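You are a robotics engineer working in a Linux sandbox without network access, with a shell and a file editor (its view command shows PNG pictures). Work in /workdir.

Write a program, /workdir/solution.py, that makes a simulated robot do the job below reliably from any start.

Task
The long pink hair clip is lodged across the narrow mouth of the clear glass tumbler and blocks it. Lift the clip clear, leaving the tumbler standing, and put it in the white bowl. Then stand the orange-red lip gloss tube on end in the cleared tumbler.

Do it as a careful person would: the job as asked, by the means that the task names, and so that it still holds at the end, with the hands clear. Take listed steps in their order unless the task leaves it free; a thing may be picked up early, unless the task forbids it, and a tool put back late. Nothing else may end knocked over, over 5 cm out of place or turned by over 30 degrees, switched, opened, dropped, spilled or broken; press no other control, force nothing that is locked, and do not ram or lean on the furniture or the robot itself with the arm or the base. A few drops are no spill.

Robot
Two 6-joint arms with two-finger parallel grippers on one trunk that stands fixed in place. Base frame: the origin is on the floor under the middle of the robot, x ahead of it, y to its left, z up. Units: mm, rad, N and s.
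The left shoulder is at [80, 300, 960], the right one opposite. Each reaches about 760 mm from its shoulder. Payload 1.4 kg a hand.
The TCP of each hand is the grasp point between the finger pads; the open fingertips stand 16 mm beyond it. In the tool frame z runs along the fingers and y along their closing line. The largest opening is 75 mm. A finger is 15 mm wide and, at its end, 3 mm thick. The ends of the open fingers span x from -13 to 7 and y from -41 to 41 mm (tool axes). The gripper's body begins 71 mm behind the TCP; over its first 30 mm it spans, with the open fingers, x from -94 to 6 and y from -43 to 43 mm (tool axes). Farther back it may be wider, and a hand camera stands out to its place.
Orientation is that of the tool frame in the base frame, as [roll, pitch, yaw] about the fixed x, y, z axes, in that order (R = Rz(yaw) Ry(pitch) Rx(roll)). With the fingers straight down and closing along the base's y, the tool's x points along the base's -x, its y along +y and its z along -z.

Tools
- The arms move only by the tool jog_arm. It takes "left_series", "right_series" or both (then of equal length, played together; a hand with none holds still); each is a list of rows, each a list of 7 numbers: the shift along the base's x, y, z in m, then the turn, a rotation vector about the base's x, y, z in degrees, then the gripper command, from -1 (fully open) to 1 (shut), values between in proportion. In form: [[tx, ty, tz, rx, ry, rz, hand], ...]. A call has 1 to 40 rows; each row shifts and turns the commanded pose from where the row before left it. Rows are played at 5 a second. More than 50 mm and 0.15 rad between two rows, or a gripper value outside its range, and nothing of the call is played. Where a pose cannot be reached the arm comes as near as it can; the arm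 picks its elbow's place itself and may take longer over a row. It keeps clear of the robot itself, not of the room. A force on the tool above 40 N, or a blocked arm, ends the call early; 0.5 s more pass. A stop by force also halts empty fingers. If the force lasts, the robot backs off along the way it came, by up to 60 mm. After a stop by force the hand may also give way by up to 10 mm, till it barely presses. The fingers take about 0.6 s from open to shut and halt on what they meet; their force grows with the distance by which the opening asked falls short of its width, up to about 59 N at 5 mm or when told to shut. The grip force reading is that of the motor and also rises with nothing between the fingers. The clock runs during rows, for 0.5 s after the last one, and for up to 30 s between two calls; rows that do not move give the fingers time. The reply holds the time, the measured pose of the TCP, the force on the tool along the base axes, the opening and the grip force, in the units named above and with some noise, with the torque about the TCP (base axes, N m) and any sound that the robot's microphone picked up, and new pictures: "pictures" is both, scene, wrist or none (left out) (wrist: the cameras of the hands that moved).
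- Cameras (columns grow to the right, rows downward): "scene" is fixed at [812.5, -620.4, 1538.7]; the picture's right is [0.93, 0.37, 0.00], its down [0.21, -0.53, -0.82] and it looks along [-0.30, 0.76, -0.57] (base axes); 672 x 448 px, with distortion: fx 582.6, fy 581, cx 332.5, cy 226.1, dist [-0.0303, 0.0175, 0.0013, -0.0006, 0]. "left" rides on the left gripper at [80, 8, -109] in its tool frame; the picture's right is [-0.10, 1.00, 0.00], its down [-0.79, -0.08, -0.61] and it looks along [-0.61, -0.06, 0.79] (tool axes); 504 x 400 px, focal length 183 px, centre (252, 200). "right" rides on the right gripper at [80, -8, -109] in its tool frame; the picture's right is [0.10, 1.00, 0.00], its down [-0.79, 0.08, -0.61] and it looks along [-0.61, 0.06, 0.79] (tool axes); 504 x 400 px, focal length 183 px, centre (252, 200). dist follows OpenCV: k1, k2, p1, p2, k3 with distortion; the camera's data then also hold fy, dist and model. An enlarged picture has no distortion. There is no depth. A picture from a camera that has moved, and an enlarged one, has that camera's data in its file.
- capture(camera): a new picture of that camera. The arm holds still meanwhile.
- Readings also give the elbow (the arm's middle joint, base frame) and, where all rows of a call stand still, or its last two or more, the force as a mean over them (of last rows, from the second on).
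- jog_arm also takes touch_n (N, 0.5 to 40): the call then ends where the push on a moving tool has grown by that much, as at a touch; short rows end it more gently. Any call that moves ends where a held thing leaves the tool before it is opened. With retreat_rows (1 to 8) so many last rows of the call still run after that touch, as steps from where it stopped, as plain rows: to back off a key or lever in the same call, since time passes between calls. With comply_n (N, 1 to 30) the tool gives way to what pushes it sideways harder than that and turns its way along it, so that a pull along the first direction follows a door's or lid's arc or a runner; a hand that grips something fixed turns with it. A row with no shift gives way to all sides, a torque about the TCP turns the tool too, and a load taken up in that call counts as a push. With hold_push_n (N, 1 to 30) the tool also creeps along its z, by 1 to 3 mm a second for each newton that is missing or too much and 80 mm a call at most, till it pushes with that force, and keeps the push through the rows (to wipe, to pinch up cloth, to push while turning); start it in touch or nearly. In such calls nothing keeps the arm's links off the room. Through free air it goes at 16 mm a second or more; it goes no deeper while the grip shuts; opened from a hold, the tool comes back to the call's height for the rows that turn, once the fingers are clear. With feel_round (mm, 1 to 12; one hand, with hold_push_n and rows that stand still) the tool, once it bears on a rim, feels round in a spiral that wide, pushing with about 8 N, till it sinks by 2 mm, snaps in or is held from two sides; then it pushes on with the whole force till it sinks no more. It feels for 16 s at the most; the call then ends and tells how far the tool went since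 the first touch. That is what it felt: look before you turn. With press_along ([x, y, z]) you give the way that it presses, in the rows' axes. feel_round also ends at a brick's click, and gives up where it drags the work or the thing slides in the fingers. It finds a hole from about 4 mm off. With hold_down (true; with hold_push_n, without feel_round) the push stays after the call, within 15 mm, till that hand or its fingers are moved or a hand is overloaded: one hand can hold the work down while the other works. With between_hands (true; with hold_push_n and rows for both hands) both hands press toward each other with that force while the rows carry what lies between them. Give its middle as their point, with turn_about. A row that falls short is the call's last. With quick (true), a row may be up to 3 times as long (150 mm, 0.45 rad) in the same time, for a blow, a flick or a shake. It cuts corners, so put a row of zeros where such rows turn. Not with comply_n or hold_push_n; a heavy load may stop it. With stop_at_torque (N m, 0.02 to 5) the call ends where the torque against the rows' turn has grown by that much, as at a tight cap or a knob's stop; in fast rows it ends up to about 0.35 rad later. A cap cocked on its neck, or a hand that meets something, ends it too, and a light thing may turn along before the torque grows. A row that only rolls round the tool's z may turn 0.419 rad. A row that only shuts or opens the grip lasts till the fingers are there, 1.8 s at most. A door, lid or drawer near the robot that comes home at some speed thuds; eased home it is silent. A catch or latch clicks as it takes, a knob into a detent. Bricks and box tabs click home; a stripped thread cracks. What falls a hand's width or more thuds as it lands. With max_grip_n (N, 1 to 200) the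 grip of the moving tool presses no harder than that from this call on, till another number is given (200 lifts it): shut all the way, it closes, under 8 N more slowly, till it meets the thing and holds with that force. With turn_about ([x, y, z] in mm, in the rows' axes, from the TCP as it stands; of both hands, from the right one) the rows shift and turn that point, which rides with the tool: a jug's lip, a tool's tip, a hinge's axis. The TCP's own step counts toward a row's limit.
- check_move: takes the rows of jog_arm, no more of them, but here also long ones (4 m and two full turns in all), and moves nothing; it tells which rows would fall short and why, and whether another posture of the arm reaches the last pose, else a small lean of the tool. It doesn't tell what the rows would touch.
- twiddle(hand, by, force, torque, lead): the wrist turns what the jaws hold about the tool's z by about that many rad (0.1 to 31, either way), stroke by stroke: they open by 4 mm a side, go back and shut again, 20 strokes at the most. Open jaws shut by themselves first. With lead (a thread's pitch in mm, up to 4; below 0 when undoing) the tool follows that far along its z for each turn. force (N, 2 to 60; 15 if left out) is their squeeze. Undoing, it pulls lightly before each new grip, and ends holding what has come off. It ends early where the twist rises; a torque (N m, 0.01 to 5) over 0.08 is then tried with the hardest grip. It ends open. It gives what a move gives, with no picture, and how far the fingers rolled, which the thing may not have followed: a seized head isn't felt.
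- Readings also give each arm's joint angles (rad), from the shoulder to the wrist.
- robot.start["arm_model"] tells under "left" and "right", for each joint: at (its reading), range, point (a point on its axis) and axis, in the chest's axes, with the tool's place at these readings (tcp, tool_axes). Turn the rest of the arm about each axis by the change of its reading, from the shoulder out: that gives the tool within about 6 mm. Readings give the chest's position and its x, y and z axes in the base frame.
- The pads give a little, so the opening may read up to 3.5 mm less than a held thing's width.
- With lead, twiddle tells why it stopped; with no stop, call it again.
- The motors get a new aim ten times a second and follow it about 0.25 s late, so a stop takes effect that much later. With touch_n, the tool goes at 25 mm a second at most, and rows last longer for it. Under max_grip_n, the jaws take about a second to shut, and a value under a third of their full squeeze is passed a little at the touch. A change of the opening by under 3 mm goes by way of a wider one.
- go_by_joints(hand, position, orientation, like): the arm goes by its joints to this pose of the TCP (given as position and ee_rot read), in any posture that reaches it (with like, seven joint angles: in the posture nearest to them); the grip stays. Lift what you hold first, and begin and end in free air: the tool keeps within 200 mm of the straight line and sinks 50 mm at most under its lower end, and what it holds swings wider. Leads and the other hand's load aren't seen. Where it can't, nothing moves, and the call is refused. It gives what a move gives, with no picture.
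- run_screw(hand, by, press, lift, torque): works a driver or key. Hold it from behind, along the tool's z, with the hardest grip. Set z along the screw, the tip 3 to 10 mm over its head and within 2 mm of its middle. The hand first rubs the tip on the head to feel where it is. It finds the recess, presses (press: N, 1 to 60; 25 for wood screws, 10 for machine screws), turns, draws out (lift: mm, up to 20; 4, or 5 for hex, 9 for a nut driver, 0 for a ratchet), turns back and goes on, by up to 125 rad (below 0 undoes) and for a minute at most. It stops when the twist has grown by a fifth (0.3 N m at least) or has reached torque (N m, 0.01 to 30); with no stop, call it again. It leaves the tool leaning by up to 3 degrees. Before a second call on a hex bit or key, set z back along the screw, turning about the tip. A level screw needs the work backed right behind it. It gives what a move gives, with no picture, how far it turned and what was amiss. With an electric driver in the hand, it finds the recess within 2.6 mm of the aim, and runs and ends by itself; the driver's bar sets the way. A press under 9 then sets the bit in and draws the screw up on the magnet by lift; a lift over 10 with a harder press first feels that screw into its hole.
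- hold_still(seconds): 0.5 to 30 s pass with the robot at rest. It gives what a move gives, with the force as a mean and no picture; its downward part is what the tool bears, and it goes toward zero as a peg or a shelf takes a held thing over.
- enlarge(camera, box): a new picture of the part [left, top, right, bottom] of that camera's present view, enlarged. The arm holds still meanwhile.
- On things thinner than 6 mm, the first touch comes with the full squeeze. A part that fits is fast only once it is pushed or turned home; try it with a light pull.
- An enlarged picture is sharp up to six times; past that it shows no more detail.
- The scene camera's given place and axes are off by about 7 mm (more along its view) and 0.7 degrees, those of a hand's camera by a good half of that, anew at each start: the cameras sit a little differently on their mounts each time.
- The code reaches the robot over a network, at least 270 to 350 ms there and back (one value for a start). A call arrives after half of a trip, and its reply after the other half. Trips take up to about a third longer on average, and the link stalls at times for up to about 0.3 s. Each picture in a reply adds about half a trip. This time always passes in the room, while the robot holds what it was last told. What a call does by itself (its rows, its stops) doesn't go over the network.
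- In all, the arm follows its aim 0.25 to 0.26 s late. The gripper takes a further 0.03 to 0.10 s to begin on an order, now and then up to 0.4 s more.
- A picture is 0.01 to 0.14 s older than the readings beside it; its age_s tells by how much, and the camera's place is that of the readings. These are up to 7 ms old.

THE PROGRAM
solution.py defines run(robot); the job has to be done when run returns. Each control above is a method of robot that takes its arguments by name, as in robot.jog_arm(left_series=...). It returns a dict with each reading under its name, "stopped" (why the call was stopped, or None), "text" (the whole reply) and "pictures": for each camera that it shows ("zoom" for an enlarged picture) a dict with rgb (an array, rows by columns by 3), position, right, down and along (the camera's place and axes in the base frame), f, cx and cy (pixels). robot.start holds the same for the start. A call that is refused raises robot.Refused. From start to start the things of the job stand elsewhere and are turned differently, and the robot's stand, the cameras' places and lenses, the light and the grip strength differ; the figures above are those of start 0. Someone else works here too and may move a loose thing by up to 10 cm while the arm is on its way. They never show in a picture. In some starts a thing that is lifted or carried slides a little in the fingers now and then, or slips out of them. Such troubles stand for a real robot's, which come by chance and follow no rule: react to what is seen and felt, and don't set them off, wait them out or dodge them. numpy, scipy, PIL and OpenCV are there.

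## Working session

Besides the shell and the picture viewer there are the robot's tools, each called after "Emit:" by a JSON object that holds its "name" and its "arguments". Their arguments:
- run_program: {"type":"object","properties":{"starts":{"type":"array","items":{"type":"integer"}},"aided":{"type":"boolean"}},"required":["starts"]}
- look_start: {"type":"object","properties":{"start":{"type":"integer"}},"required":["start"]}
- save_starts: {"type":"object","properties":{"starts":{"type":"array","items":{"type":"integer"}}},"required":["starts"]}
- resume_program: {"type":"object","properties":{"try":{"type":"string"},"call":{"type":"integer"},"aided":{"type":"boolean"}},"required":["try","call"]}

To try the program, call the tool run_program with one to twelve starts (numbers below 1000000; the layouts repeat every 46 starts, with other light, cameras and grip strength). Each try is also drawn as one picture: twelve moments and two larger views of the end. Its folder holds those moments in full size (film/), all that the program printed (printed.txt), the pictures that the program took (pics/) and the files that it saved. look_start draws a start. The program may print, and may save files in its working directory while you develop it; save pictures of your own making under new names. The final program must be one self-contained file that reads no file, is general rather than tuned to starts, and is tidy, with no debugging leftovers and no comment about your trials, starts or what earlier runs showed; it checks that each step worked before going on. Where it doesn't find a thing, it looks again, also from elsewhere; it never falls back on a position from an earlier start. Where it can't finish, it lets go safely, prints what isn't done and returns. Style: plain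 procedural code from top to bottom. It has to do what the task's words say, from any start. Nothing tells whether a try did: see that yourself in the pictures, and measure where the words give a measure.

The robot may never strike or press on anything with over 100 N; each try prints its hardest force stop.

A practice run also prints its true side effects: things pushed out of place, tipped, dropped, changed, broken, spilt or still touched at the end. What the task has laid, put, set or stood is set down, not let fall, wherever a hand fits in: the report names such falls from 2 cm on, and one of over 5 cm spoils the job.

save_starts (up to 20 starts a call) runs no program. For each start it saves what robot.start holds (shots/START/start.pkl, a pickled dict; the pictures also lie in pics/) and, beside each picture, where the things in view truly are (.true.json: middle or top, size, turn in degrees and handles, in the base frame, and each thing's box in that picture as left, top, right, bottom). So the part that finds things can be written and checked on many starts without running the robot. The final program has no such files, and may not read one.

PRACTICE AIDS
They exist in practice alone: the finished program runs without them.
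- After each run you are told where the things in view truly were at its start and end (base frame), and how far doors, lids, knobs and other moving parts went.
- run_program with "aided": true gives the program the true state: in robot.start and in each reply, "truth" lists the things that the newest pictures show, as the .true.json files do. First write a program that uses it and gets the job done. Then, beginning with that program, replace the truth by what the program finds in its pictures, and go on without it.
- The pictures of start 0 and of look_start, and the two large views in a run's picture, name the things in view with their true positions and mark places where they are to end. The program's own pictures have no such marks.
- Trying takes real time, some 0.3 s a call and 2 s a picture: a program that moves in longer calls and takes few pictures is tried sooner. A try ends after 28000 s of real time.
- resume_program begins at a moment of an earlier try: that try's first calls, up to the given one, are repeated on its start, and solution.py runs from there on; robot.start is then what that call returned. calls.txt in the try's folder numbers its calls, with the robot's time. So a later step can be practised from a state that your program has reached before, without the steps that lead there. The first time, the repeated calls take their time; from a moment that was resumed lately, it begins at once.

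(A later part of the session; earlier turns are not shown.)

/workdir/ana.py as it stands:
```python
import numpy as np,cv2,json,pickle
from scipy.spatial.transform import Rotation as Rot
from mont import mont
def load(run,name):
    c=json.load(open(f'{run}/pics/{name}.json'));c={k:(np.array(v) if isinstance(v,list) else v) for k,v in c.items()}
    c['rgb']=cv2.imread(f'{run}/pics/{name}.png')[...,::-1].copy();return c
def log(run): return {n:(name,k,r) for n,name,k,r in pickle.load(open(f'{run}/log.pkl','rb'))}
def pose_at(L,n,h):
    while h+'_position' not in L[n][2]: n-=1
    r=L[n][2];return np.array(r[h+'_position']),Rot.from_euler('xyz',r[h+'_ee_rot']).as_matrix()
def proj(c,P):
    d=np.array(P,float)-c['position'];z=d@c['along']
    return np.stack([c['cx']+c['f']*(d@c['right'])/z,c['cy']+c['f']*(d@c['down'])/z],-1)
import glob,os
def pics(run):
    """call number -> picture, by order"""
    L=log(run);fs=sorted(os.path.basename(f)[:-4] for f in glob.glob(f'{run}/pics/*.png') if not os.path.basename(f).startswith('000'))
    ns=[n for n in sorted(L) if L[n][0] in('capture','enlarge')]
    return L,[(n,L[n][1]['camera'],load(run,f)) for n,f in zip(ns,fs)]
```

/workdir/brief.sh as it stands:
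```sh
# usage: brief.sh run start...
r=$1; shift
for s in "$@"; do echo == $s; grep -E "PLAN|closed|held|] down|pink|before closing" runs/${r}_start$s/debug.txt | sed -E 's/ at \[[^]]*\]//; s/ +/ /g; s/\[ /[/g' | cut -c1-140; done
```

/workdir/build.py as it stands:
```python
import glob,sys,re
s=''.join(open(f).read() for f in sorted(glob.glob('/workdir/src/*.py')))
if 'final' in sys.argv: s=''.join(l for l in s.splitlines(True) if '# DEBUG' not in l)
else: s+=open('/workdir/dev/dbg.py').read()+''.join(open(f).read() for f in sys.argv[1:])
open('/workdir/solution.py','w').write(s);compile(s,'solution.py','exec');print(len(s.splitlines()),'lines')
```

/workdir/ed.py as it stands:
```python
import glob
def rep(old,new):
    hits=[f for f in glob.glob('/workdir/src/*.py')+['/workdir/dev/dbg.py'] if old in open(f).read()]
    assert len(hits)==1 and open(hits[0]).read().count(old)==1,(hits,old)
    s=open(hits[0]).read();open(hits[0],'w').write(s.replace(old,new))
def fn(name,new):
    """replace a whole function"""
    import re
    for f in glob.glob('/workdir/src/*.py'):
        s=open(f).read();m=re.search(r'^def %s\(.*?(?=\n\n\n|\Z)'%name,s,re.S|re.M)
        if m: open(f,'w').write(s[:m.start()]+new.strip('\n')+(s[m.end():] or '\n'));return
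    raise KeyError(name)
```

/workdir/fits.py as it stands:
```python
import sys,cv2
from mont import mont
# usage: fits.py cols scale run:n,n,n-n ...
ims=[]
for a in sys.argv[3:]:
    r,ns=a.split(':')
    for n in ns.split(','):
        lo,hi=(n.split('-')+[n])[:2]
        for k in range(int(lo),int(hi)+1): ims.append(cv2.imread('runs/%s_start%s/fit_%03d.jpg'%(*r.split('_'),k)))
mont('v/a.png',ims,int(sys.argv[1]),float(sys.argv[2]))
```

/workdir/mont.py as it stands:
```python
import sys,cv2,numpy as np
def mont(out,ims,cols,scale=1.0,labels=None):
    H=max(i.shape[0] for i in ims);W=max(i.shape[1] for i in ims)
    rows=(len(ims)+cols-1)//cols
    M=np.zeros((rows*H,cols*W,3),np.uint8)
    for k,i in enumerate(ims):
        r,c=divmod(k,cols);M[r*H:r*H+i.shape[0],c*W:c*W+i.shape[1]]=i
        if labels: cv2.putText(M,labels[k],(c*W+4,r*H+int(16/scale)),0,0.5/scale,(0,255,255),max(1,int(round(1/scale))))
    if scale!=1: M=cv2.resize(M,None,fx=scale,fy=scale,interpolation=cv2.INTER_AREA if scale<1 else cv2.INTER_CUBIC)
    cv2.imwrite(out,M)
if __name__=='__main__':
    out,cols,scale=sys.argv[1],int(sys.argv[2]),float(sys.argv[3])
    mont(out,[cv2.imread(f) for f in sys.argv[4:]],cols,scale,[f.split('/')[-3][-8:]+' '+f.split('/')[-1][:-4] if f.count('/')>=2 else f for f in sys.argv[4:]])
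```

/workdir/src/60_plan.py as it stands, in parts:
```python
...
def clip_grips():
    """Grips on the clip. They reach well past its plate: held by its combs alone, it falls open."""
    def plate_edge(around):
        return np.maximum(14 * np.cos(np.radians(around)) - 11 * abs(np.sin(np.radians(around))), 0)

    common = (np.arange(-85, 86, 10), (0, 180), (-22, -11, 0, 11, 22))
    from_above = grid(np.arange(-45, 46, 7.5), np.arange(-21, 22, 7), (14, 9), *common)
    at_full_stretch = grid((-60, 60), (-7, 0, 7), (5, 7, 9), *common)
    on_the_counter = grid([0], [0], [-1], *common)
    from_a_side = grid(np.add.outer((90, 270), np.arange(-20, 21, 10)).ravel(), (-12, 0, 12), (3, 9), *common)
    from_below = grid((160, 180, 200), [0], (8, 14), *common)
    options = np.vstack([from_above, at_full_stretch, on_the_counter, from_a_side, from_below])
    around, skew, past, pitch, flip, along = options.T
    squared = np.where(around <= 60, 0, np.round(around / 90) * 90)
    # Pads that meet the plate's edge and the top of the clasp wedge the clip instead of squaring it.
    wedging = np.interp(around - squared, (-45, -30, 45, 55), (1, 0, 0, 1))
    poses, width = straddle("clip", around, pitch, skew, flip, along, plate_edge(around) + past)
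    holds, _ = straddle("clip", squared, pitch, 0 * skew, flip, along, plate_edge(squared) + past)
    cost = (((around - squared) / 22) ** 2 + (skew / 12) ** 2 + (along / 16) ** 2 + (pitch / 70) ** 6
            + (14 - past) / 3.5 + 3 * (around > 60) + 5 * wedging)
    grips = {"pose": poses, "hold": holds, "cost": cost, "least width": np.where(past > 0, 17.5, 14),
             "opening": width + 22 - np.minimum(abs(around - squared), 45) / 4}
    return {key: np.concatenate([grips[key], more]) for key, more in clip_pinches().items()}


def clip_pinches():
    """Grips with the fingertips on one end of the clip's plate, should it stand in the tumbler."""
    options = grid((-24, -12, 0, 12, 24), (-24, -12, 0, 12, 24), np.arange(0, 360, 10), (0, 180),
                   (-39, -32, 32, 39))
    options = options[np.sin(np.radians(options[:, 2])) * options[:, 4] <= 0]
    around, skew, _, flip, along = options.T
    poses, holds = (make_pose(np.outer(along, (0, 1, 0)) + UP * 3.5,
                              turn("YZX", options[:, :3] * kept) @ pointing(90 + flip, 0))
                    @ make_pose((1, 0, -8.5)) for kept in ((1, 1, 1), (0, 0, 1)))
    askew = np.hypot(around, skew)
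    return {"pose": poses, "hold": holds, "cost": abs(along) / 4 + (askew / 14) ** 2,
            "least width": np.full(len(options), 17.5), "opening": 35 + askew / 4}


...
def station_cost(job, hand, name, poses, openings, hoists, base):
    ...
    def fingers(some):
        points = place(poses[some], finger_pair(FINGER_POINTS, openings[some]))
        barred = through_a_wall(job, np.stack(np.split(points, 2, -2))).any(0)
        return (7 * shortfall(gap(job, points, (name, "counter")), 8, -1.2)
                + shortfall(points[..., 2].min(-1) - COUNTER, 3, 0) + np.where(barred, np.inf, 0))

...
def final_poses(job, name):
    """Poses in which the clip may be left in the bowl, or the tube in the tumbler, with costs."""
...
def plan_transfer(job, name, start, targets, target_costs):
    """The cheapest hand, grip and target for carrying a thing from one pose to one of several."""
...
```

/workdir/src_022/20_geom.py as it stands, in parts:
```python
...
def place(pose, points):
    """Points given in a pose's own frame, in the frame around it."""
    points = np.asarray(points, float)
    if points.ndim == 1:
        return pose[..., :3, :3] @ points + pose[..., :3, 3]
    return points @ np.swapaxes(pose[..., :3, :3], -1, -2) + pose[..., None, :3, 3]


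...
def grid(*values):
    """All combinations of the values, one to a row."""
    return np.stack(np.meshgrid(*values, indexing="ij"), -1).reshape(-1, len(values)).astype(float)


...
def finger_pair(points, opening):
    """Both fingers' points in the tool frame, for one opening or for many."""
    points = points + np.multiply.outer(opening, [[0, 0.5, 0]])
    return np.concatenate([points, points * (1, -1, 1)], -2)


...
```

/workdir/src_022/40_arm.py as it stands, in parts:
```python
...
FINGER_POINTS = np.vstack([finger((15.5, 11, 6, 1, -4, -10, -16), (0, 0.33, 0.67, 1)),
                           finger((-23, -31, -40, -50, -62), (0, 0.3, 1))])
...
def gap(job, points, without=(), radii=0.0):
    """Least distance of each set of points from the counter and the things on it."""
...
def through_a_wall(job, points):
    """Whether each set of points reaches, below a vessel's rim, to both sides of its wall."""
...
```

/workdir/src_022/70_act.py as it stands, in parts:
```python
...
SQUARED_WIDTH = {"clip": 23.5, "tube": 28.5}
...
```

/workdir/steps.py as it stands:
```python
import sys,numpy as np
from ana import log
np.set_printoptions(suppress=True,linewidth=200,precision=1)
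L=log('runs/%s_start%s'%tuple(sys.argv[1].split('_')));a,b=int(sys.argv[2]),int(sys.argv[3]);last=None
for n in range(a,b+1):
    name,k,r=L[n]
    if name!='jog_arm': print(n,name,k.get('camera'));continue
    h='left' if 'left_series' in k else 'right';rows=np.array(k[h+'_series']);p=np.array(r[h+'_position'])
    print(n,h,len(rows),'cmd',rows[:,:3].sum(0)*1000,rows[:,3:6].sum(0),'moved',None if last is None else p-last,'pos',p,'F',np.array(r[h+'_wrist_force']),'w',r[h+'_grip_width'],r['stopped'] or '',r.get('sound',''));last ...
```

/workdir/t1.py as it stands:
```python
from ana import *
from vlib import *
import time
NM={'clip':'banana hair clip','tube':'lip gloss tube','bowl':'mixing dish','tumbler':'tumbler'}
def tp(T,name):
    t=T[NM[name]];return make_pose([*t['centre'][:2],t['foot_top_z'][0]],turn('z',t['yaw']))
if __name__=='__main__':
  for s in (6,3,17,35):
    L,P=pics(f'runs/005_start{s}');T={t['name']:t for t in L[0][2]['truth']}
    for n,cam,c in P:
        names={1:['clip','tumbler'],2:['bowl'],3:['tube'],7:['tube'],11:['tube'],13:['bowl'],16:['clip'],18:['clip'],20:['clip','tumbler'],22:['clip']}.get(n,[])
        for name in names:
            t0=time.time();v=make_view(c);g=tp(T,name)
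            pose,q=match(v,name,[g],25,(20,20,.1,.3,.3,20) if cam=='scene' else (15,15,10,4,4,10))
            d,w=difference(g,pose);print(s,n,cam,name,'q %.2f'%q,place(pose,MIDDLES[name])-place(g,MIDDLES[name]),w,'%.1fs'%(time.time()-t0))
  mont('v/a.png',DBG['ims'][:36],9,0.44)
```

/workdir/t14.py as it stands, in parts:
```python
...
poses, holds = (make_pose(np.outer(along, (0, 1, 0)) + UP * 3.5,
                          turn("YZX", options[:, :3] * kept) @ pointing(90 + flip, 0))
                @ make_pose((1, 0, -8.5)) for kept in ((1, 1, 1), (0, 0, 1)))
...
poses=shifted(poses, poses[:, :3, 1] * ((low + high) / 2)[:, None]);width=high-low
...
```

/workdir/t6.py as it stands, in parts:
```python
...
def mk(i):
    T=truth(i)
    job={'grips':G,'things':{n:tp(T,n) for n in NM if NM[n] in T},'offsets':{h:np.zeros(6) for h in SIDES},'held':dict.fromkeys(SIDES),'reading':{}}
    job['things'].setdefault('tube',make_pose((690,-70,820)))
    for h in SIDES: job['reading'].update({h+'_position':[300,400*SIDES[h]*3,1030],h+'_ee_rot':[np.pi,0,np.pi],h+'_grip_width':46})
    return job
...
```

```bash
cd /workdir && bash brief.sh 025 43 89 | head -32; grep -E "PLAN|closed|held|] down|pink|before closing|release" runs/025_start44/debug.txt | sed -E 's/ at \[[^]]*\]//; s/ +/ /g; s/\[ /[/g' | cut -c1-140; echo == 90; grep -vE "poor" runs/025_start90/debug.txt | sed -E 's/ +/ /g; s/\[ /[/g' | cut -c1-170 | head -34
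```

```text
== 43
[9 6s] PLAN clip left bowl 19.82 open 35 [0. 47. 7.] tilt 60 side 0 bend 89 | tilt 64 side 59 bend 31 [776. 18. 859.] [59. 31.]
[16 27s] PLAN clip left bowl 21.12 open 35 [0. 46. 8.] tilt 50 side 0 bend 74 | tilt 67 side 59 bend 26 [792. 29. 858.] [59. 31.]
[26 48s] before closing 14 lean 0.0 err [10.1 -7.7 -1.1] true tilt 0 foot 912.0 dyaw -1 off goal [0.1 1.2 0.3] [0.2 0. 0.8]
[27 51s] closed 20.90 26.20
[31 56s] held 15 0.49 w 20.90 moved [0. 0. 0.] [0. 0. 0.] lean 0.1 err [7.9 -6.2 0. ] true tilt 0 foot 947.0 dyaw -0
[35 67s] held 18 0.85 w 20.90 moved [2.1 1.9 -1.2] [1.3 0.8 -0.8] lean 88.8 err [14.3 -4.9 5. ] true tilt 90 foot 927.0 dyaw 2
[48 86s] down 21 lean 90.4 err [13.8 -2. 4.1] true tilt 91 foot 830.0 dyaw 3 off goal [2.4 2.6 -0.4] [-0.4 -0.7 0.2]
[59 103s] pink share left 0.37 lean 90.4 err [10.2 1. 10.1] true tilt 134 foot 822.0 dyaw 69
[59 103s] PLAN tube right tumbler 2.29 open 53 [1. 1. 98.] tilt 80 side 0 bend 44 | tilt 80 side 0 bend 41 [599. 189. 834.] [0. 0.]
[66 122s] PLAN tube right tumbler 2.82 open 54 [1. 1. 98.] tilt 80 side 0 bend 42 | tilt 80 side 0 bend 40 [600. 191. 832.] [0. 0.]
[76 137s] before closing 31 lean 0.0 err [4.5 -0.1 -0.7] true tilt 0 foot 820.0 off goal [-0.1 -0.2 -0.1] [0.1 -0.2 -0.1]
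[77 140s] closed 25.60 26.10
[81 145s] held 34 0.81 w 25.60 moved [-0.5 0.5 -1.5] [0. 0. 0.] lean 0.1 err [4.3 -1.6 1.2] true tilt 1 foot 855.0
[85 153s] held 38 0.46 w 25.60 moved [-0. -0.5 -1.3] [0. 0. 0.] lean 2.1 err [5.2 -0.3 3.8] true tilt 2 foot 983.0
[86 153s] held 39 0.72 w 25.60 moved [-0. 0.3 -0.2] [-0.1 0.4 0.6] lean 1.6 err [4.4 -0.1 3.8] true tilt 2 foot 983.0
[90 158s] held 43 0.58 w 25.60 moved [0.2 0.3 0. ] [0. 0. 0.] lean 0.9 err [4.6 -0. 4.9] true tilt 1 foot 942.0
[91 158s] held 44 0.91 w 25.60 moved [0. -0. 0.] [0. -0.1 -0.1] lean 0.8 err [4.7 -0. 4.9] true tilt 1 foot 942.0
[105 177s] down 45 lean 0.9 err [4.5 -0.3 4.6] true tilt 1 foot 832.0 off goal [0.1 1.3 4.3] [0.5 -0.7 0.3]
[117 197s] pink share scene 0.39 lean 90.4 err [7.9 5.7 10.1] true tilt 134 foot 822.0 dyaw 69
== 89
[25 35s] PLAN clip left bowl 21.03 open 57 [-14. 22. 18.] tilt 35 side 3 bend 57 | tilt 66 side 64 bend 24 [778. 39. 867.] [-14. 22.]
[37 59s] PLAN clip left bowl 20.05 open 35 [0. 46. 8.] tilt 50 side 0 bend 74 | tilt 67 side 59 bend 28 [793. 35. 859.] [59. 31.]
[47 80s] before closing 33 lean 0.0 err [12.3 -4.1 -1.9] true tilt 0 foot 912.0 dyaw -1 off goal [-0.6 0.2 -0.3] [0.1 0.4 0.2]
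[48 82s] closed 20.70 26.00
[52 87s] held 34 0.48 w 20.70 moved [0. 0. 0.] [0. 0. 0.] lean 0.2 err [10.1 -2.7 -0.7] true tilt 0 foot 949.0 dyaw -1
[56 100s] held 37 0.83 w 20.70 moved [1.4 2. -1.1] [0.7 1. -0.4] lean 90.0 err [16.7 0.6 6.2] true tilt 90 foot 931.0 dyaw 1
[69 118s] down 40 lean 90.3 err [16.3 1.9 4.9] true tilt 91 foot 828.0 dyaw 2 off goal [1.1 3.7 -0.7] [-0.1 -0.4 0.1]
[79 132s] pink share left 0.42 lean 90.3 err [12.3 5.9 9.9] true tilt 128 foot 821.0 dyaw 63
[79 132s] PLAN tube right tumbler 2.25 open 54 [1. 0. 98.] tilt 80 side 0 bend 41 | tilt 80 side 0 bend 40 [600. 191. 834.] [0. 0.]
[86 151s] PLAN tube right tumbler 2.69 open 54 [1. 0. 98.] tilt 80 side 0 bend 42 | tilt 80 side 0 bend 41 [592. 197. 832.] [0. 0.]
[96 166s] before closing 50 lean 0.0 err [0.1 3.3 -1.5] true tilt 0 foot 820.0 off goal [0.2 0.8 -0.1] [0.2 -0.1 0. ]
[22 34s] PLAN clip left bowl 17.57 open 50 [1. -0. 16.] tilt 38 side 30 bend 44 | tilt 66 side 11 bend 25 [733. 17. 870.] [11. -40.]
[29 53s] PLAN clip left bowl 19.03 open 50 [1. -11. 16.] tilt 38 side 30 bend 40 | tilt 71 side 23 bend 29 [734. 16. 872.] [23. -40.]
[41 78s] before closing 56 lean 0.0 err [-12.5 1.8 -2.1] true tilt 0 foot 912.0 dyaw -1 off goal [-0.3 -0.4 -5.9] [0.1 0.6 -0.1]
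[42 81s] closed 21.10 23.20
[46 86s] held 57 0.92 w 21.10 moved [0.8 0.8 2.2] [1.9 -2.6 -0.6] lean 27.8 err [-11.2 1.5 -0.2] true tilt 27 foot 948.0 dyaw 1
[48 92s] held 58 0.92 w 21.10 moved [-0.1 -0. 0.9] [0.6 0.4 -0.2] lean 27.2 err [-10.6 1.1 -0.9] true tilt 27 foot 948.0 dyaw 1
[48 92s] release cost 16.11
[52 101s] held 61 0.94 w 21.00 moved [0.7 -0.7 3.6] [2.1 4.8 0.7] lean 43.6 err [-5. -1.9 -0.8] true tilt 47 foot 918.0 dyaw -2
[52 101s] release cost 22.83
[57 109s] down 65 lean 47.8 err [-6.6 -1.7 -0.3] true tilt 54 foot 842.0 dyaw -3 off goal [2.7 -7.5 -3.7] [0.1 0.6 0.1]
[60 112s] released 66 lean 47.8 err [-18.6 -4.7 24.7] true tilt 35 foot 824.0 dyaw 21
[65 119s] pink share left 0.61 lean 47.8 err [-19.3 -4.6 24.7] true tilt 35 foot 824.0 dyaw 21
[65 119s] PLAN tube left tumbler 4.48 open 53 [-6. 3. 98.] tilt 80 side 0 bend 26 | tilt 80 side 0 bend 89 [657. 226. 832.] [0. 0.]
[70 128s] PLAN tube right None 3.94 open 52 [1. 1. 84.] tilt 65 side -0 bend 35 | tilt 65 side -0 bend 58 [592. 80. 820.] [0. 0.]
[73 134s] PLAN tube right None 3.85 open 52 [1. 1. 84.] tilt 65 side -0 bend 34 | tilt 65 side -0 bend 68 [592. 40. 820.] [0. 0.]
[79 148s] PLAN tube right None 3.64 open 52 [1. 0. 84.] tilt 70 side 0 bend 38 | tilt 70 side 0 bend 66 [624. -40. 820.] [0. 0.]
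[89 165s] before closing 76 lean 0.0 err [-2. 8.5 1.9] true tilt 0 foot 820.0 off goal [1.4 0.3 -0.4] [0.2 -0.4 0.1]
[90 167s] closed 25.20 28.80
[94 173s] held 79 0.73 w 25.20 moved [-1. 0.2 -1.9] [0. 0. 0.] lean 0.3 err [-3.6 9.3 3.9] true tilt 2 foot 854.0
[94 173s] release cost 3.22
[97 178s] held 82 0.87 w 25.20 moved [0. 0.2 0.2] [0. 0. 0.] lean 1.8 err [-6.2 5.8 2.6] true tilt 1 foot 889.0
[98 178s] held 83 0.68 w 25.20 moved [0. 0. 0.] [0. 0. 0.] lean 1.8 err [-6.2 5.8 2.6] true tilt 1 foot 889.0
[98 178s] release cost 3.22
[108 192s] down 84 lean 0.8 err [-6.8 8.2 0.6] true tilt 3 foot 820.0 off goal [1.5 1. 1.6] [0.2 -0.8 0.2]
[111 195s] released 85 lean 0.8 err [-7.8 8.2 1.6] true tilt 0 foot 820.0
[117 205s] PLAN tube left tumbler 0.27 open 52 [1. -2. 84.] tilt 55 side 0 bend 38 | tilt 55 side 0 bend 63 [661. 231. 831.] [0. 0.]
[122 218s] PLAN tube left tumbler 0.30 open 52 [1. -2. 84.] tilt 55 side 0 bend 37 | tilt 55 side 0 bend 63 [661. 227. 831.] [0. 0.]
[135 235s] before closing 91 lean 0.0 err [-6.8 4.9 -0.8] true tilt 0 foot 820.0 off goal [-0. -0.3 -3. ] [0. 0.2 0.2]
[136 238s] closed 25.30 29.10
[139 242s] held 94 0.87 w 24.90 moved [30.6 -1.9 20.6] [1.2 -7.5 -1.4] lean 8.0 err [-5.2 1.2 -0.7] true tilt 7 foot 822.0
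[139 242s] release cost inf
[142 244s] held 97 0.94 w 24.90 moved [0.3 0. -0.3] [0. 0. 0.] lean 8.0 err [-5.6 2.4 -0.9] true tilt 7 foot 822.0
[142 244s] release cost 0.95
[145 249s] held 100 0.96 w 24.90 moved [0.4 0. -0.3] [0. 0. 0.] lean 1.6 err [-4.6 5.8 -1.1] true tilt 3 foot 866.0
[146 249s] held 101 0.80 w 24.90 moved [0. -0. -0.] [0. 0. -0.] lean 1.6 err [-4.6 5.8 -1.1] true tilt 3 foot 867.0
[146 249s] release cost 0.52
[156 261s] down 102 lean 0.2 err [-6.7 5.4 -2.8] true tilt 1 foot 832.0 off goal [-0.4 1.3 9.2] [0. 0.2 0. ]
[159 264s] released 103 lean 0.2 err [-6.7 5.4 9.2] true tilt 0 foot 820.0
[167 277s] PLAN tube left tumbler 0.25 open 52 [2. -1. 84.] tilt 55 side -0 bend 46 | tilt 55 side -0 bend 65 [661. 230. 831.] [0. 0.]
[171 285s] PLAN tube left tumbler 0.25 open 52 [2. -1. 84.] tilt 55 side -0 bend 46 | tilt 55 side -0 bend 65 [660. 230. 832.] [0. 0.]
[181 301s] before closing 111 lean 0.0 err [-9.4 7.2 -1.3] true tilt 0 foot 820.0 off goal [-1.1 0.9 -0.1] [0. 0.4 -0.1]
[182 304s] closed 25.10 28.40
[186 308s] held 114 0.96 w 25.20 moved [20.4 0.5 15.2] [0. 0. 0.] lean 0.7 err [-12. 4.7 -1.6] true tilt 5 foot 825.0
[186 308s] release cost 0.00
[191 316s] held 119 0.92 w 25.20 moved [0.1 -0.2 0.7] [0. 0. 0.] lean 0.8 err [-10.8 8.2 -2.4] true tilt 6 foot 966.0
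[192 316s] held 120 0.81 w 25.20 moved [-0.3 1.2 0.3] [-1. -0.7 1.5] lean 1.4 err [-9.9 10.6 -2.4] true tilt 6 foot 966.0
[192 316s] release cost 0.00
[208 338s] down 123 lean 0.6 err [-14.2 10.8 -3.9] true tilt 6 foot 831.0 off goal [1.6 -0.6 -2.9] [-0.1 -0.6 -0. ]
[211 341s] released 124 lean 0.6 err [-17.2 11.8 -2.9] true tilt 0 foot 832.0
[219 354s] pink share scene 0.51 lean 47.8 err [-13.4 0.6 24.7] true tilt 35 foot 824.0 dyaw 21
== 90
[4 6s] fit 1 scene bowl 0.51 at [747. 53. 844.] lean 0.0 err [2.5 24.4 0.8] true tilt 0 foot 820.0
[6 6s] fit 2 scene tube 0.97 at [743. -47. 850.] lean 0.0 err [2.8 22.8 0.1] true tilt 0 foot 820.0
[8 6s] fit 3 scene clip 0.89 at [674. 259. 921.] lean 0.0 err [2.6 34.4 -0.7] true tilt 0 foot 912.0 dyaw -0
[9 6s] fit 4 scene tumbler 0.58 at [674. 255. 866.] lean 0.0 err [2.4 35.1 0. ] true tilt 0 foot 820.0
[9 6s] PLAN clip left bowl 21.26 open 43 [-4. 40. 4.] tilt 80 side -22 bend 52 | tilt 59 side 0 bend 40 [732. 59. 865.] [0. 31.]
[11 18s] mount left [81.5 10.4 -107.4] 0.89
[13 22s] fit 7 left bowl 0.97 at [740. 33. 843.] lean 0.0 err [-4.4 4.3 0.2] true tilt 0 foot 820.0
[15 26s] fit 9 left clip 0.82 at [665. 234. 922.] lean 0.0 err [-6.1 9.3 -0.3] true tilt 0 foot 912.0 dyaw 3
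[16 26s] fit 10 left tumbler 0.42 at [664. 231. 866.] lean 0.0 err [-8. 11.2 0.1] true tilt 0 foot 820.0
[16 26s] PLAN clip left bowl 21.16 open 43 [-4. 47. 4.] tilt 80 side -22 bend 65 | tilt 59 side 0 bend 43 [723. 38. 857.] [0. 31.]
[18 36s] fit 12 left clip 0.88 at [657. 236. 920.] lean 0.0 err [-13.9 10.7 -2.1] true tilt 0 foot 912.0 dyaw -1
[20 40s] in [-1.5 2.1 -2.6]
[21 42s] in [5. 2.3 -0.4]
[22 43s] in [-0.8 -0.3 0.4]
[23 45s] in [-1.6 -1.4 -0.8]
[24 45s] fit 14 left clip 0.76 at [657. 228. 922.] lean 0.0 err [-14.1 3.2 0.2] true tilt 0 foot 912.0 dyaw -0
[25 47s] in [0.6 1.3 0.3]
[25 47s] in [0.6 1.3 0.3]
[25 47s] in [0.6 1.3 0.3]
[25 47s] in [0.6 1.3 0.3]
[26 47s] before closing 15 at [657. 228. 922.] lean 0.0 err [-14.1 3.2 0.2] true tilt 0 foot 912.0 dyaw -0 off goal [0.9 0.5 -1.1] [0.4 0.3 0.3]
[27 51s] closed 0.10 6.80
[30 53s] released 16 at [657. 228. 922.] lean 0.0 err [-28.1 -35.8 91.2] true tilt 94 foot 819.0 dyaw 118
[38 64s] fit 32 left clip 0.71 at [675. 271. 830.] lean 86.0 err [-9.8 7.3 -1. ] true tilt 94 foot 819.0 dyaw 171
[40 73s] fit 34 left clip 0.89 at [670. 273. 833.] lean 89.0 err [-15.3 9.4 1.7] true tilt 94 foot 819.0 dyaw 172
[41 73s] PLAN none
[43 109s] fit 35 left bowl 0.98 at [733. 32. 844.] lean 0.0 err [-10.7 3.5 0.7] true tilt 0 foot 820.0
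[45 113s] fit 37 left clip 0.86 at [672. 271. 831.] lean 89.7 err [-13.3 7. -0.4] true tilt 94 foot 819.0 dyaw 172
[46 113s] PLAN none
```

```bash
cd /workdir && python3 fits.py 4 1.0 025_90:9,12,14,15; python3 steps.py 025_90 19 30; ls runs/025_start90/film runs/025_start90/pics | head -50 | tr '\n' ' '
```

```text
19 left 3 cmd [ -1.7   4.  -12. ] [ 0.  -0.6 -3.9] moved None pos [648.1 322.  988.6] F [-6.5 -2.8  0. ] w 42.9  
20 left 4 cmd [  0.7 -12.1 -16.4] [ 0.5 -0.2  0. ] moved [  1.5  -8.7 -15.2] pos [649.6 313.3 973.4] F [1.9 0.5 0.6] w 42.9  
21 left 3 cmd [ -0.2 -10.5 -10.7] [-0.   0.4  0.3] moved [ -0.6  -9.3 -15.9] pos [649.  304.  957.5] F [-8.  -3.6 -0.1] w 42.9  
22 left 2 cmd [ 1.1 -8.9 -5.2] [ 0.1 -0.5 -0. ] moved [ 1.2 -9.5 -4.2] pos [650.2 294.5 953.3] F [8.7 3.8 0.4] w 42.9  
23 left 3 cmd [  0.3  -7.9 -12. ] [-0.   0.1  0.2] moved [-0.6 -7.9 -9.8] pos [649.6 286.6 943.5] F [1.6 1.  1.1] w 42.9  
24 enlarge left
25 left 4 cmd [  0.9 -18.3 -14.4] [-0.1  0.4  1. ] moved [  1.8 -18.1 -14.9] pos [651.4 268.5 928.6] F [-1.4  0.7  1.5] w 42.9  
26 enlarge scene
27 left 1 cmd [0. 0. 0.] [0. 0. 0.] moved [1.5 0.4 2.6] pos [652.9 268.9 931.2] F [ 0.5  0.4 -0.2] w 0.1  
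28 left 1 cmd [0. 0. 0.] [0. 0. 0.] moved [-0.3  0.  -1. ] pos [652.6 268.9 930.2] F [0.5 0.4 1.3] w 19.8  
29 left 2 cmd [0. 0. 0.] [0. 0. 0.] moved [-0.1 -0.1 -0.1] pos [652.5 268.8 930.1] F [1.2 0.5 0.8] w 19.8  
30 enlarge scene
runs/025_start90/film: 00_0s.png 01_7s.png 02_8s.png 03_18s.png 04_36s.png 05_42s.png 06_53s.png 07_59s.png 08_73s.png 09_109s.png 10_116s.png 11_149s.png  runs/025_start90/pics: 000_left.json 000_left.png 000_right.json 000_right.png 000_scene.json 000_scene.png 004_scene.json 004_scene.png 005_zoom.json 005_zoom.png 006_scene.json 006_scene.png 007_zoom.json 007_zoom.png 008_scene.json 008_scene.png 009_zoom.json 009_zoom.png 010_zoom.json 010_zoom.png 013_zoom.json 013_zoom.png 015_zoom.json 015_zoom.png 018_zoom.json 018_zoom.png 019_zoom.json 019_zoom.png 022_zoom.json 022_zoom.png 029_zoom.json 029_zoom.png 032_zoom.json 032_zoom.png 037_zoom.json 
```

View /workdir/v/a.png

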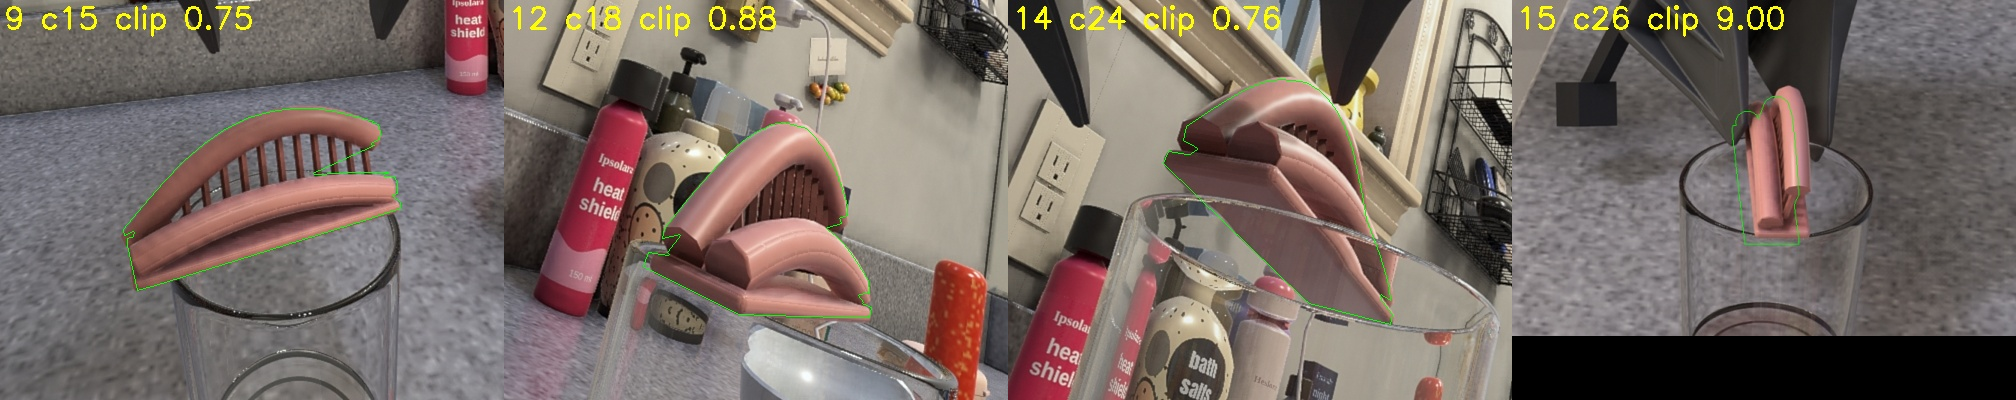

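```bash
cd /workdir && cat t12.py | head -30; cat > t18.py <<'E'
from t6 import *
for i in map(int,sys.argv[1:]):
    job=mk(i);name='clip';st=job['things'][name];p=plan_transfer(job,name,st,*final_poses(job,name))
    f=lambda P,ws:[round(float(gap(job,place(P,finger_pair(FINGER_POINTS,w)),(name,'counter'))),1) for w in ws]
    print(i,p['pose'][:3,3].round(),f(st@p['pose'],np.linspace(p['opening'],20,4)),'| release',f(p['target']@p['hold'],(44,32,21)))
E
python3 t18.py 43 44 0 1 4 10 13 16 27 32 38
```

```text
from t6 import *
g=G['clip'];n=len(g['pose']);npin=len(clip_pinches()['pose'])
pin=np.arange(n)>=n-npin
for i in map(int,sys.argv[1:]):
  for label,mask in (('pinch',pin),('narrow',~pin&(g['opening']<56)),('wide',~pin&(g['opening']>=56))):
    job=mk(i);job['grips']={'clip':{k:v[mask] for k,v in g.items()}}
    st=job['things']['clip'];p=plan_transfer(job,'clip',st,*final_poses(job,'clip'))
    if np.isfinite(p['cost']):
        q=p['pose'];print(i,label,p['hand'],'%.1f w%.0f'%(p['cost'],p['opening']),q[:3,3].round(),q[:3,1].round(2),q[:3,2].round(2),desc(p['hand'],st@q),'|',desc(p['hand'],p['target']@p['hold']))
    else: print(i,label,'none')
  print(st[:3,3],st[:3,:3].round(2),job['things']['bowl'][:3,3])
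[51760, 49680] 1.6210100650787354
43 [ 0. 47.  7.] [2.2, 1.3, 0.5, -0.1] | release [3.2, -0.8, -1.3]
44 [-4. 40.  4.] [3.9, 1.1, -1.5, -1.3] | release [7.7, 9.2, 10.2]
0 [  0. -11.  14.] [11.6, 13.5, 15.1, 16.1] | release [7.9, 10.8, 12.7]
1 [-0. 11. 12.] [6.5, 7.6, 8.1, 9.1] | release [5.7, 7.1, 8.9]
4 [  0. -11.  12.] [8.5, 9.4, 10.4, 11.0] | release [5.7, 7.1, 8.9]
10 [-0. 11. 12.] [6.5, 7.6, 8.1, 9.0] | release [6.4, 8.7, 10.9]
13 [-2. -0. 20.] [3.4, 7.6, 11.7, 16.2] | release [2.1, 1.9, 5.3]
16 [10.  0. 21.] [-0.3, 3.6, 7.2, 11.1] | release [3.1, 5.4, 9.4]
27 [ 2. -0. 14.] [0.3, 2.8, 4.1, 6.5] | release [7.7, 11.0, 13.4]
32 [ 6. -0. 16.] [-0.2, 1.8, 5.7, 9.6] | release [7.3, 9.3, 12.0]
38 [ 2. -0. 11.] [7.8, 10.5, 13.1, 15.6] | release [2.1, 1.9, 5.3]
```

```bash
cd /workdir && cat > /tmp/e.py <<'E'
from ed import *
rep('''        barred = through_a_wall(job, np.stack(np.split(points, 2, -2))).any(0)
''','''        shut = place(poses[some], finger_pair(FINGER_POINTS, SQUARED_WIDTH[name]))
        barred = (through_a_wall(job, np.stack(np.split(points, 2, -2))).any(0)
                  | (gap(job, shut, (name, "counter")) < -1))
''')
rep('(askew / 14) ** 2','(askew / 7) ** 2')
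E
PYTHONPATH=. python3 /tmp/e.py;  python3 t17.py 43 44 2>&1 | cut -c1-200;python3 t12.py 44
```

```text
[51760, 49680] 2.232970714569092
43 -12 l 19.0 [ 0. 46. 8.] sk-0 t50 s0 b80 | t61 s50 b29 [50. 40.] h50 o11 6s INF 0 max [55. 17.]
43 +0 l 19.4 [ 0. 47. 7.] sk-0 t60 s0 b87 | t64 s59 b30 [59. 31.] h54 o10 4s INF 0 max [57. 23.]
43 +16 l 21.5 [ 0. 47. 7.] sk-0 t60 s0 b82 | t64 s59 b29 [59. 31.] h42 o23 3s INF 0 max [55. 23.]
44 -12 l 19.6 [ 1. -11. 16.] sk-0 t38 s30 b39 | t71 s23 b25 [ 23. -40.] h62 o11 4s INF 0 max [68. 17.]
44 +0 l 27.0 [ -0. -11. 17.] sk-0 t38 s38 b29 | t71 s42 b30 [ 42. -40.] h61 o11 4s INF 0 max [74. 17.]
44 +16 l 30.9 [ -1. -22. 18.] sk-0 t40 s37 b28 | t78 s42 b25 [ 42. -40.] h61 o11 3s INF 0 max [67. 23.]
[51760, 49680] 2.022770643234253
44 pinch left 34.6 w41 [-3. 44. 10.] [ 0.91 -0.    0.41] [ 0.35 -0.5  -0.79] tilt  38 side  24 bend  29 | tilt  71 side  50 bend  38
44 narrow left 27.0 w50 [ -0. -11.  17.] [ 0.79 -0.    0.61] [ 0.61 -0.09 -0.79] tilt  38 side  38 bend  29 | tilt  71 side  42 bend  30
44 wide left 32.2 w62 [-2. 22. 17.] [-0.74  0.36 -0.57] [ 0.66  0.24 -0.71] tilt  45 side -35 bend  47 | tilt  78 side -42 bend  37
[671. 225. 912.] [[ 0.98 -0.21  0.  ]
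 [ 0.21  0.98  0.  ]
 [ 0.    0.    1.  ]] [744.  29. 820.]
```

```bash
cd /workdir && cat > /tmp/e.py <<'E'
from ed import *
rep('''    on_the_counter = grid([0], [0], [-1], *common)
''','''    shallow = grid([0], np.arange(-21, 22, 7), [-1], *common)
''')
rep('at_full_stretch, on_the_counter, from_a_side','at_full_stretch, shallow, from_a_side')
E
PYTHONPATH=. python3 /tmp/e.py;  python3 t17.py 44 13 38 2>&1 | cut -c1-200; python3 t18.py 44
```

```text
[52840, 49680] 2.2945117950439453
44 -12 l 13.7 [ 0. 11. 12.] sk14 t75 s0 b49 | t63 s0 b33 [ 0. 12.] h51 o8 5s INF 0 max [59. 17.]
44 +0 l 14.9 [ 0. 11. 12.] sk14 t75 s0 b42 | t63 s0 b23 [ 0. 12.] h51 o8 5s INF 0 max [62. 23.]
44 +16 l 24.2 [ 0. 11. 12.] sk14 t75 s0 b32 | t63 s0 b21 [ 0. 12.] h54 o23 5s INF 0 max [63. 23.]
13 -12 l 15.8 [ -2. -11. 17.] sk7 t53 s-37 b33 | t57 s0 b25 [ 0. 22.] h50 o8 4s INF 0 max [60. 11.]
13 +0 l 21.1 [-2. -0. 20.] sk0 t55 s-45 b37 | t64 s28 b25 [-28. 22.] h54 o10 5s INF 0 max [65. 11.]
13 +16 l 27.8 [ -2. -22. 19.] sk-0 t45 s45 b30 | t71 s42 b34 [ 42. -40.] h54 o11 5s INF 0 max [63. 23.]
38 -12 l 8.3 [ 1. -0. 9.] sk-0 t17 s-7 b58 | t62 s-23 b26 [-23. -40.] h55 o10 7s INF 0 max [67. 11.]
38 +0 l 10.8 [ 2. -0. 11.] sk-0 t38 s-15 b68 | t64 s-28 b24 [-28. -22.] h54 o10 8s INF 0 max [65. 11.]
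38 +16 l 14.7 [-0. 11. 12.] sk-14 t75 s0 b64 | t63 s0 b33 [ 0. 12.] h51 o8 8s INF 0 max [59. 17.]
[52840, 49680] 2.0428085327148438
44 [ 0. 11. 12.] [3.9, 6.0, 7.5, 8.2] | release [5.7, 7.1, 8.9]
```

```bash
cd /workdir && (python3 t6.py clip $(seq 0 22) > /tmp/a1.txt & python3 t6.py clip $(seq 23 45) | tail -n +2 > /tmp/a2.txt; wait); cat /tmp/a1.txt /tmp/a2.txt > /tmp/after2.txt; python3 - <<'E'
a={l.split()[0]:l.split() for l in open('/tmp/after.txt')};b={l.split()[0]:l.split() for l in open('/tmp/after2.txt')}
for k in b:
    if k in a and a[k][3:-1]==b[k][3:-1]: continue
    if k in a: print('-',' '.join(a[k]))
    print('+',' '.join(b[k]))
print(max(int(v[-1][:-1]) for k,v in b.items() if k.isdigit()))
E
python3 build.py
```

```text
+ [52840, 49680] 2.929381847381592
- 10 left 7.9 w44 [-0. 11. 12.] skew -0 tilt 75 side 0 bend 28 | tilt 44 side 0 bend 45 [ 0. 31.] h42 1s
+ 10 left 8.0 w47 [-0. 11. 12.] skew 7 tilt 75 side 0 bend 43 | tilt 44 side 0 bend 45 [ 0. 31.] h42 8s
- 27 left 12.6 w42 [ 2. -0. 14.] skew -0 tilt 63 side -37 bend 29 | tilt 43 side 0 bend 47 [ 0. 12.] h51 1s
+ 27 left 8.6 w47 [-0. 11. 12.] skew -7 tilt 75 side 0 bend 27 | tilt 44 side 0 bend 56 [ 0. 31.] h42 8s
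+ 40 left 3.3 w44 [-0. 0. 3.] skew 0 tilt 35 side 0 bend 45 | tilt 47 side 0 bend 43 [ 0. 12.] h51 10s
+ 41 left 2.4 w41 [ 0. -0. 6.] skew -0 tilt 29 side -15 bend 39 | tilt 47 side 0 bend 53 [ 0. -22.] h43 12s
+ 42 left 3.1 w45 [1. 0. 4.] skew -0 tilt 36 side 8 bend 45 | tilt 47 side 0 bend 43 [ 0. -12.] h51 12s
+ 43 left 19.4 w35 [ 0. 47. 7.] skew -0 tilt 60 side 0 bend 87 | tilt 64 side 59 bend 30 [59. 31.] h54 6s
+ 44 left 14.9 w52 [ 0. 11. 12.] skew 14 tilt 75 side 0 bend 42 | tilt 63 side 0 bend 23 [ 0. 12.] h51 5s
+ 45 left 2.7 w40 [ 1. -0. 7.] skew -0 tilt 27 side -22 bend 41 | tilt 37 side 0 bend 45 [ 0. -22.] h43 12s
16
1887 lines
```

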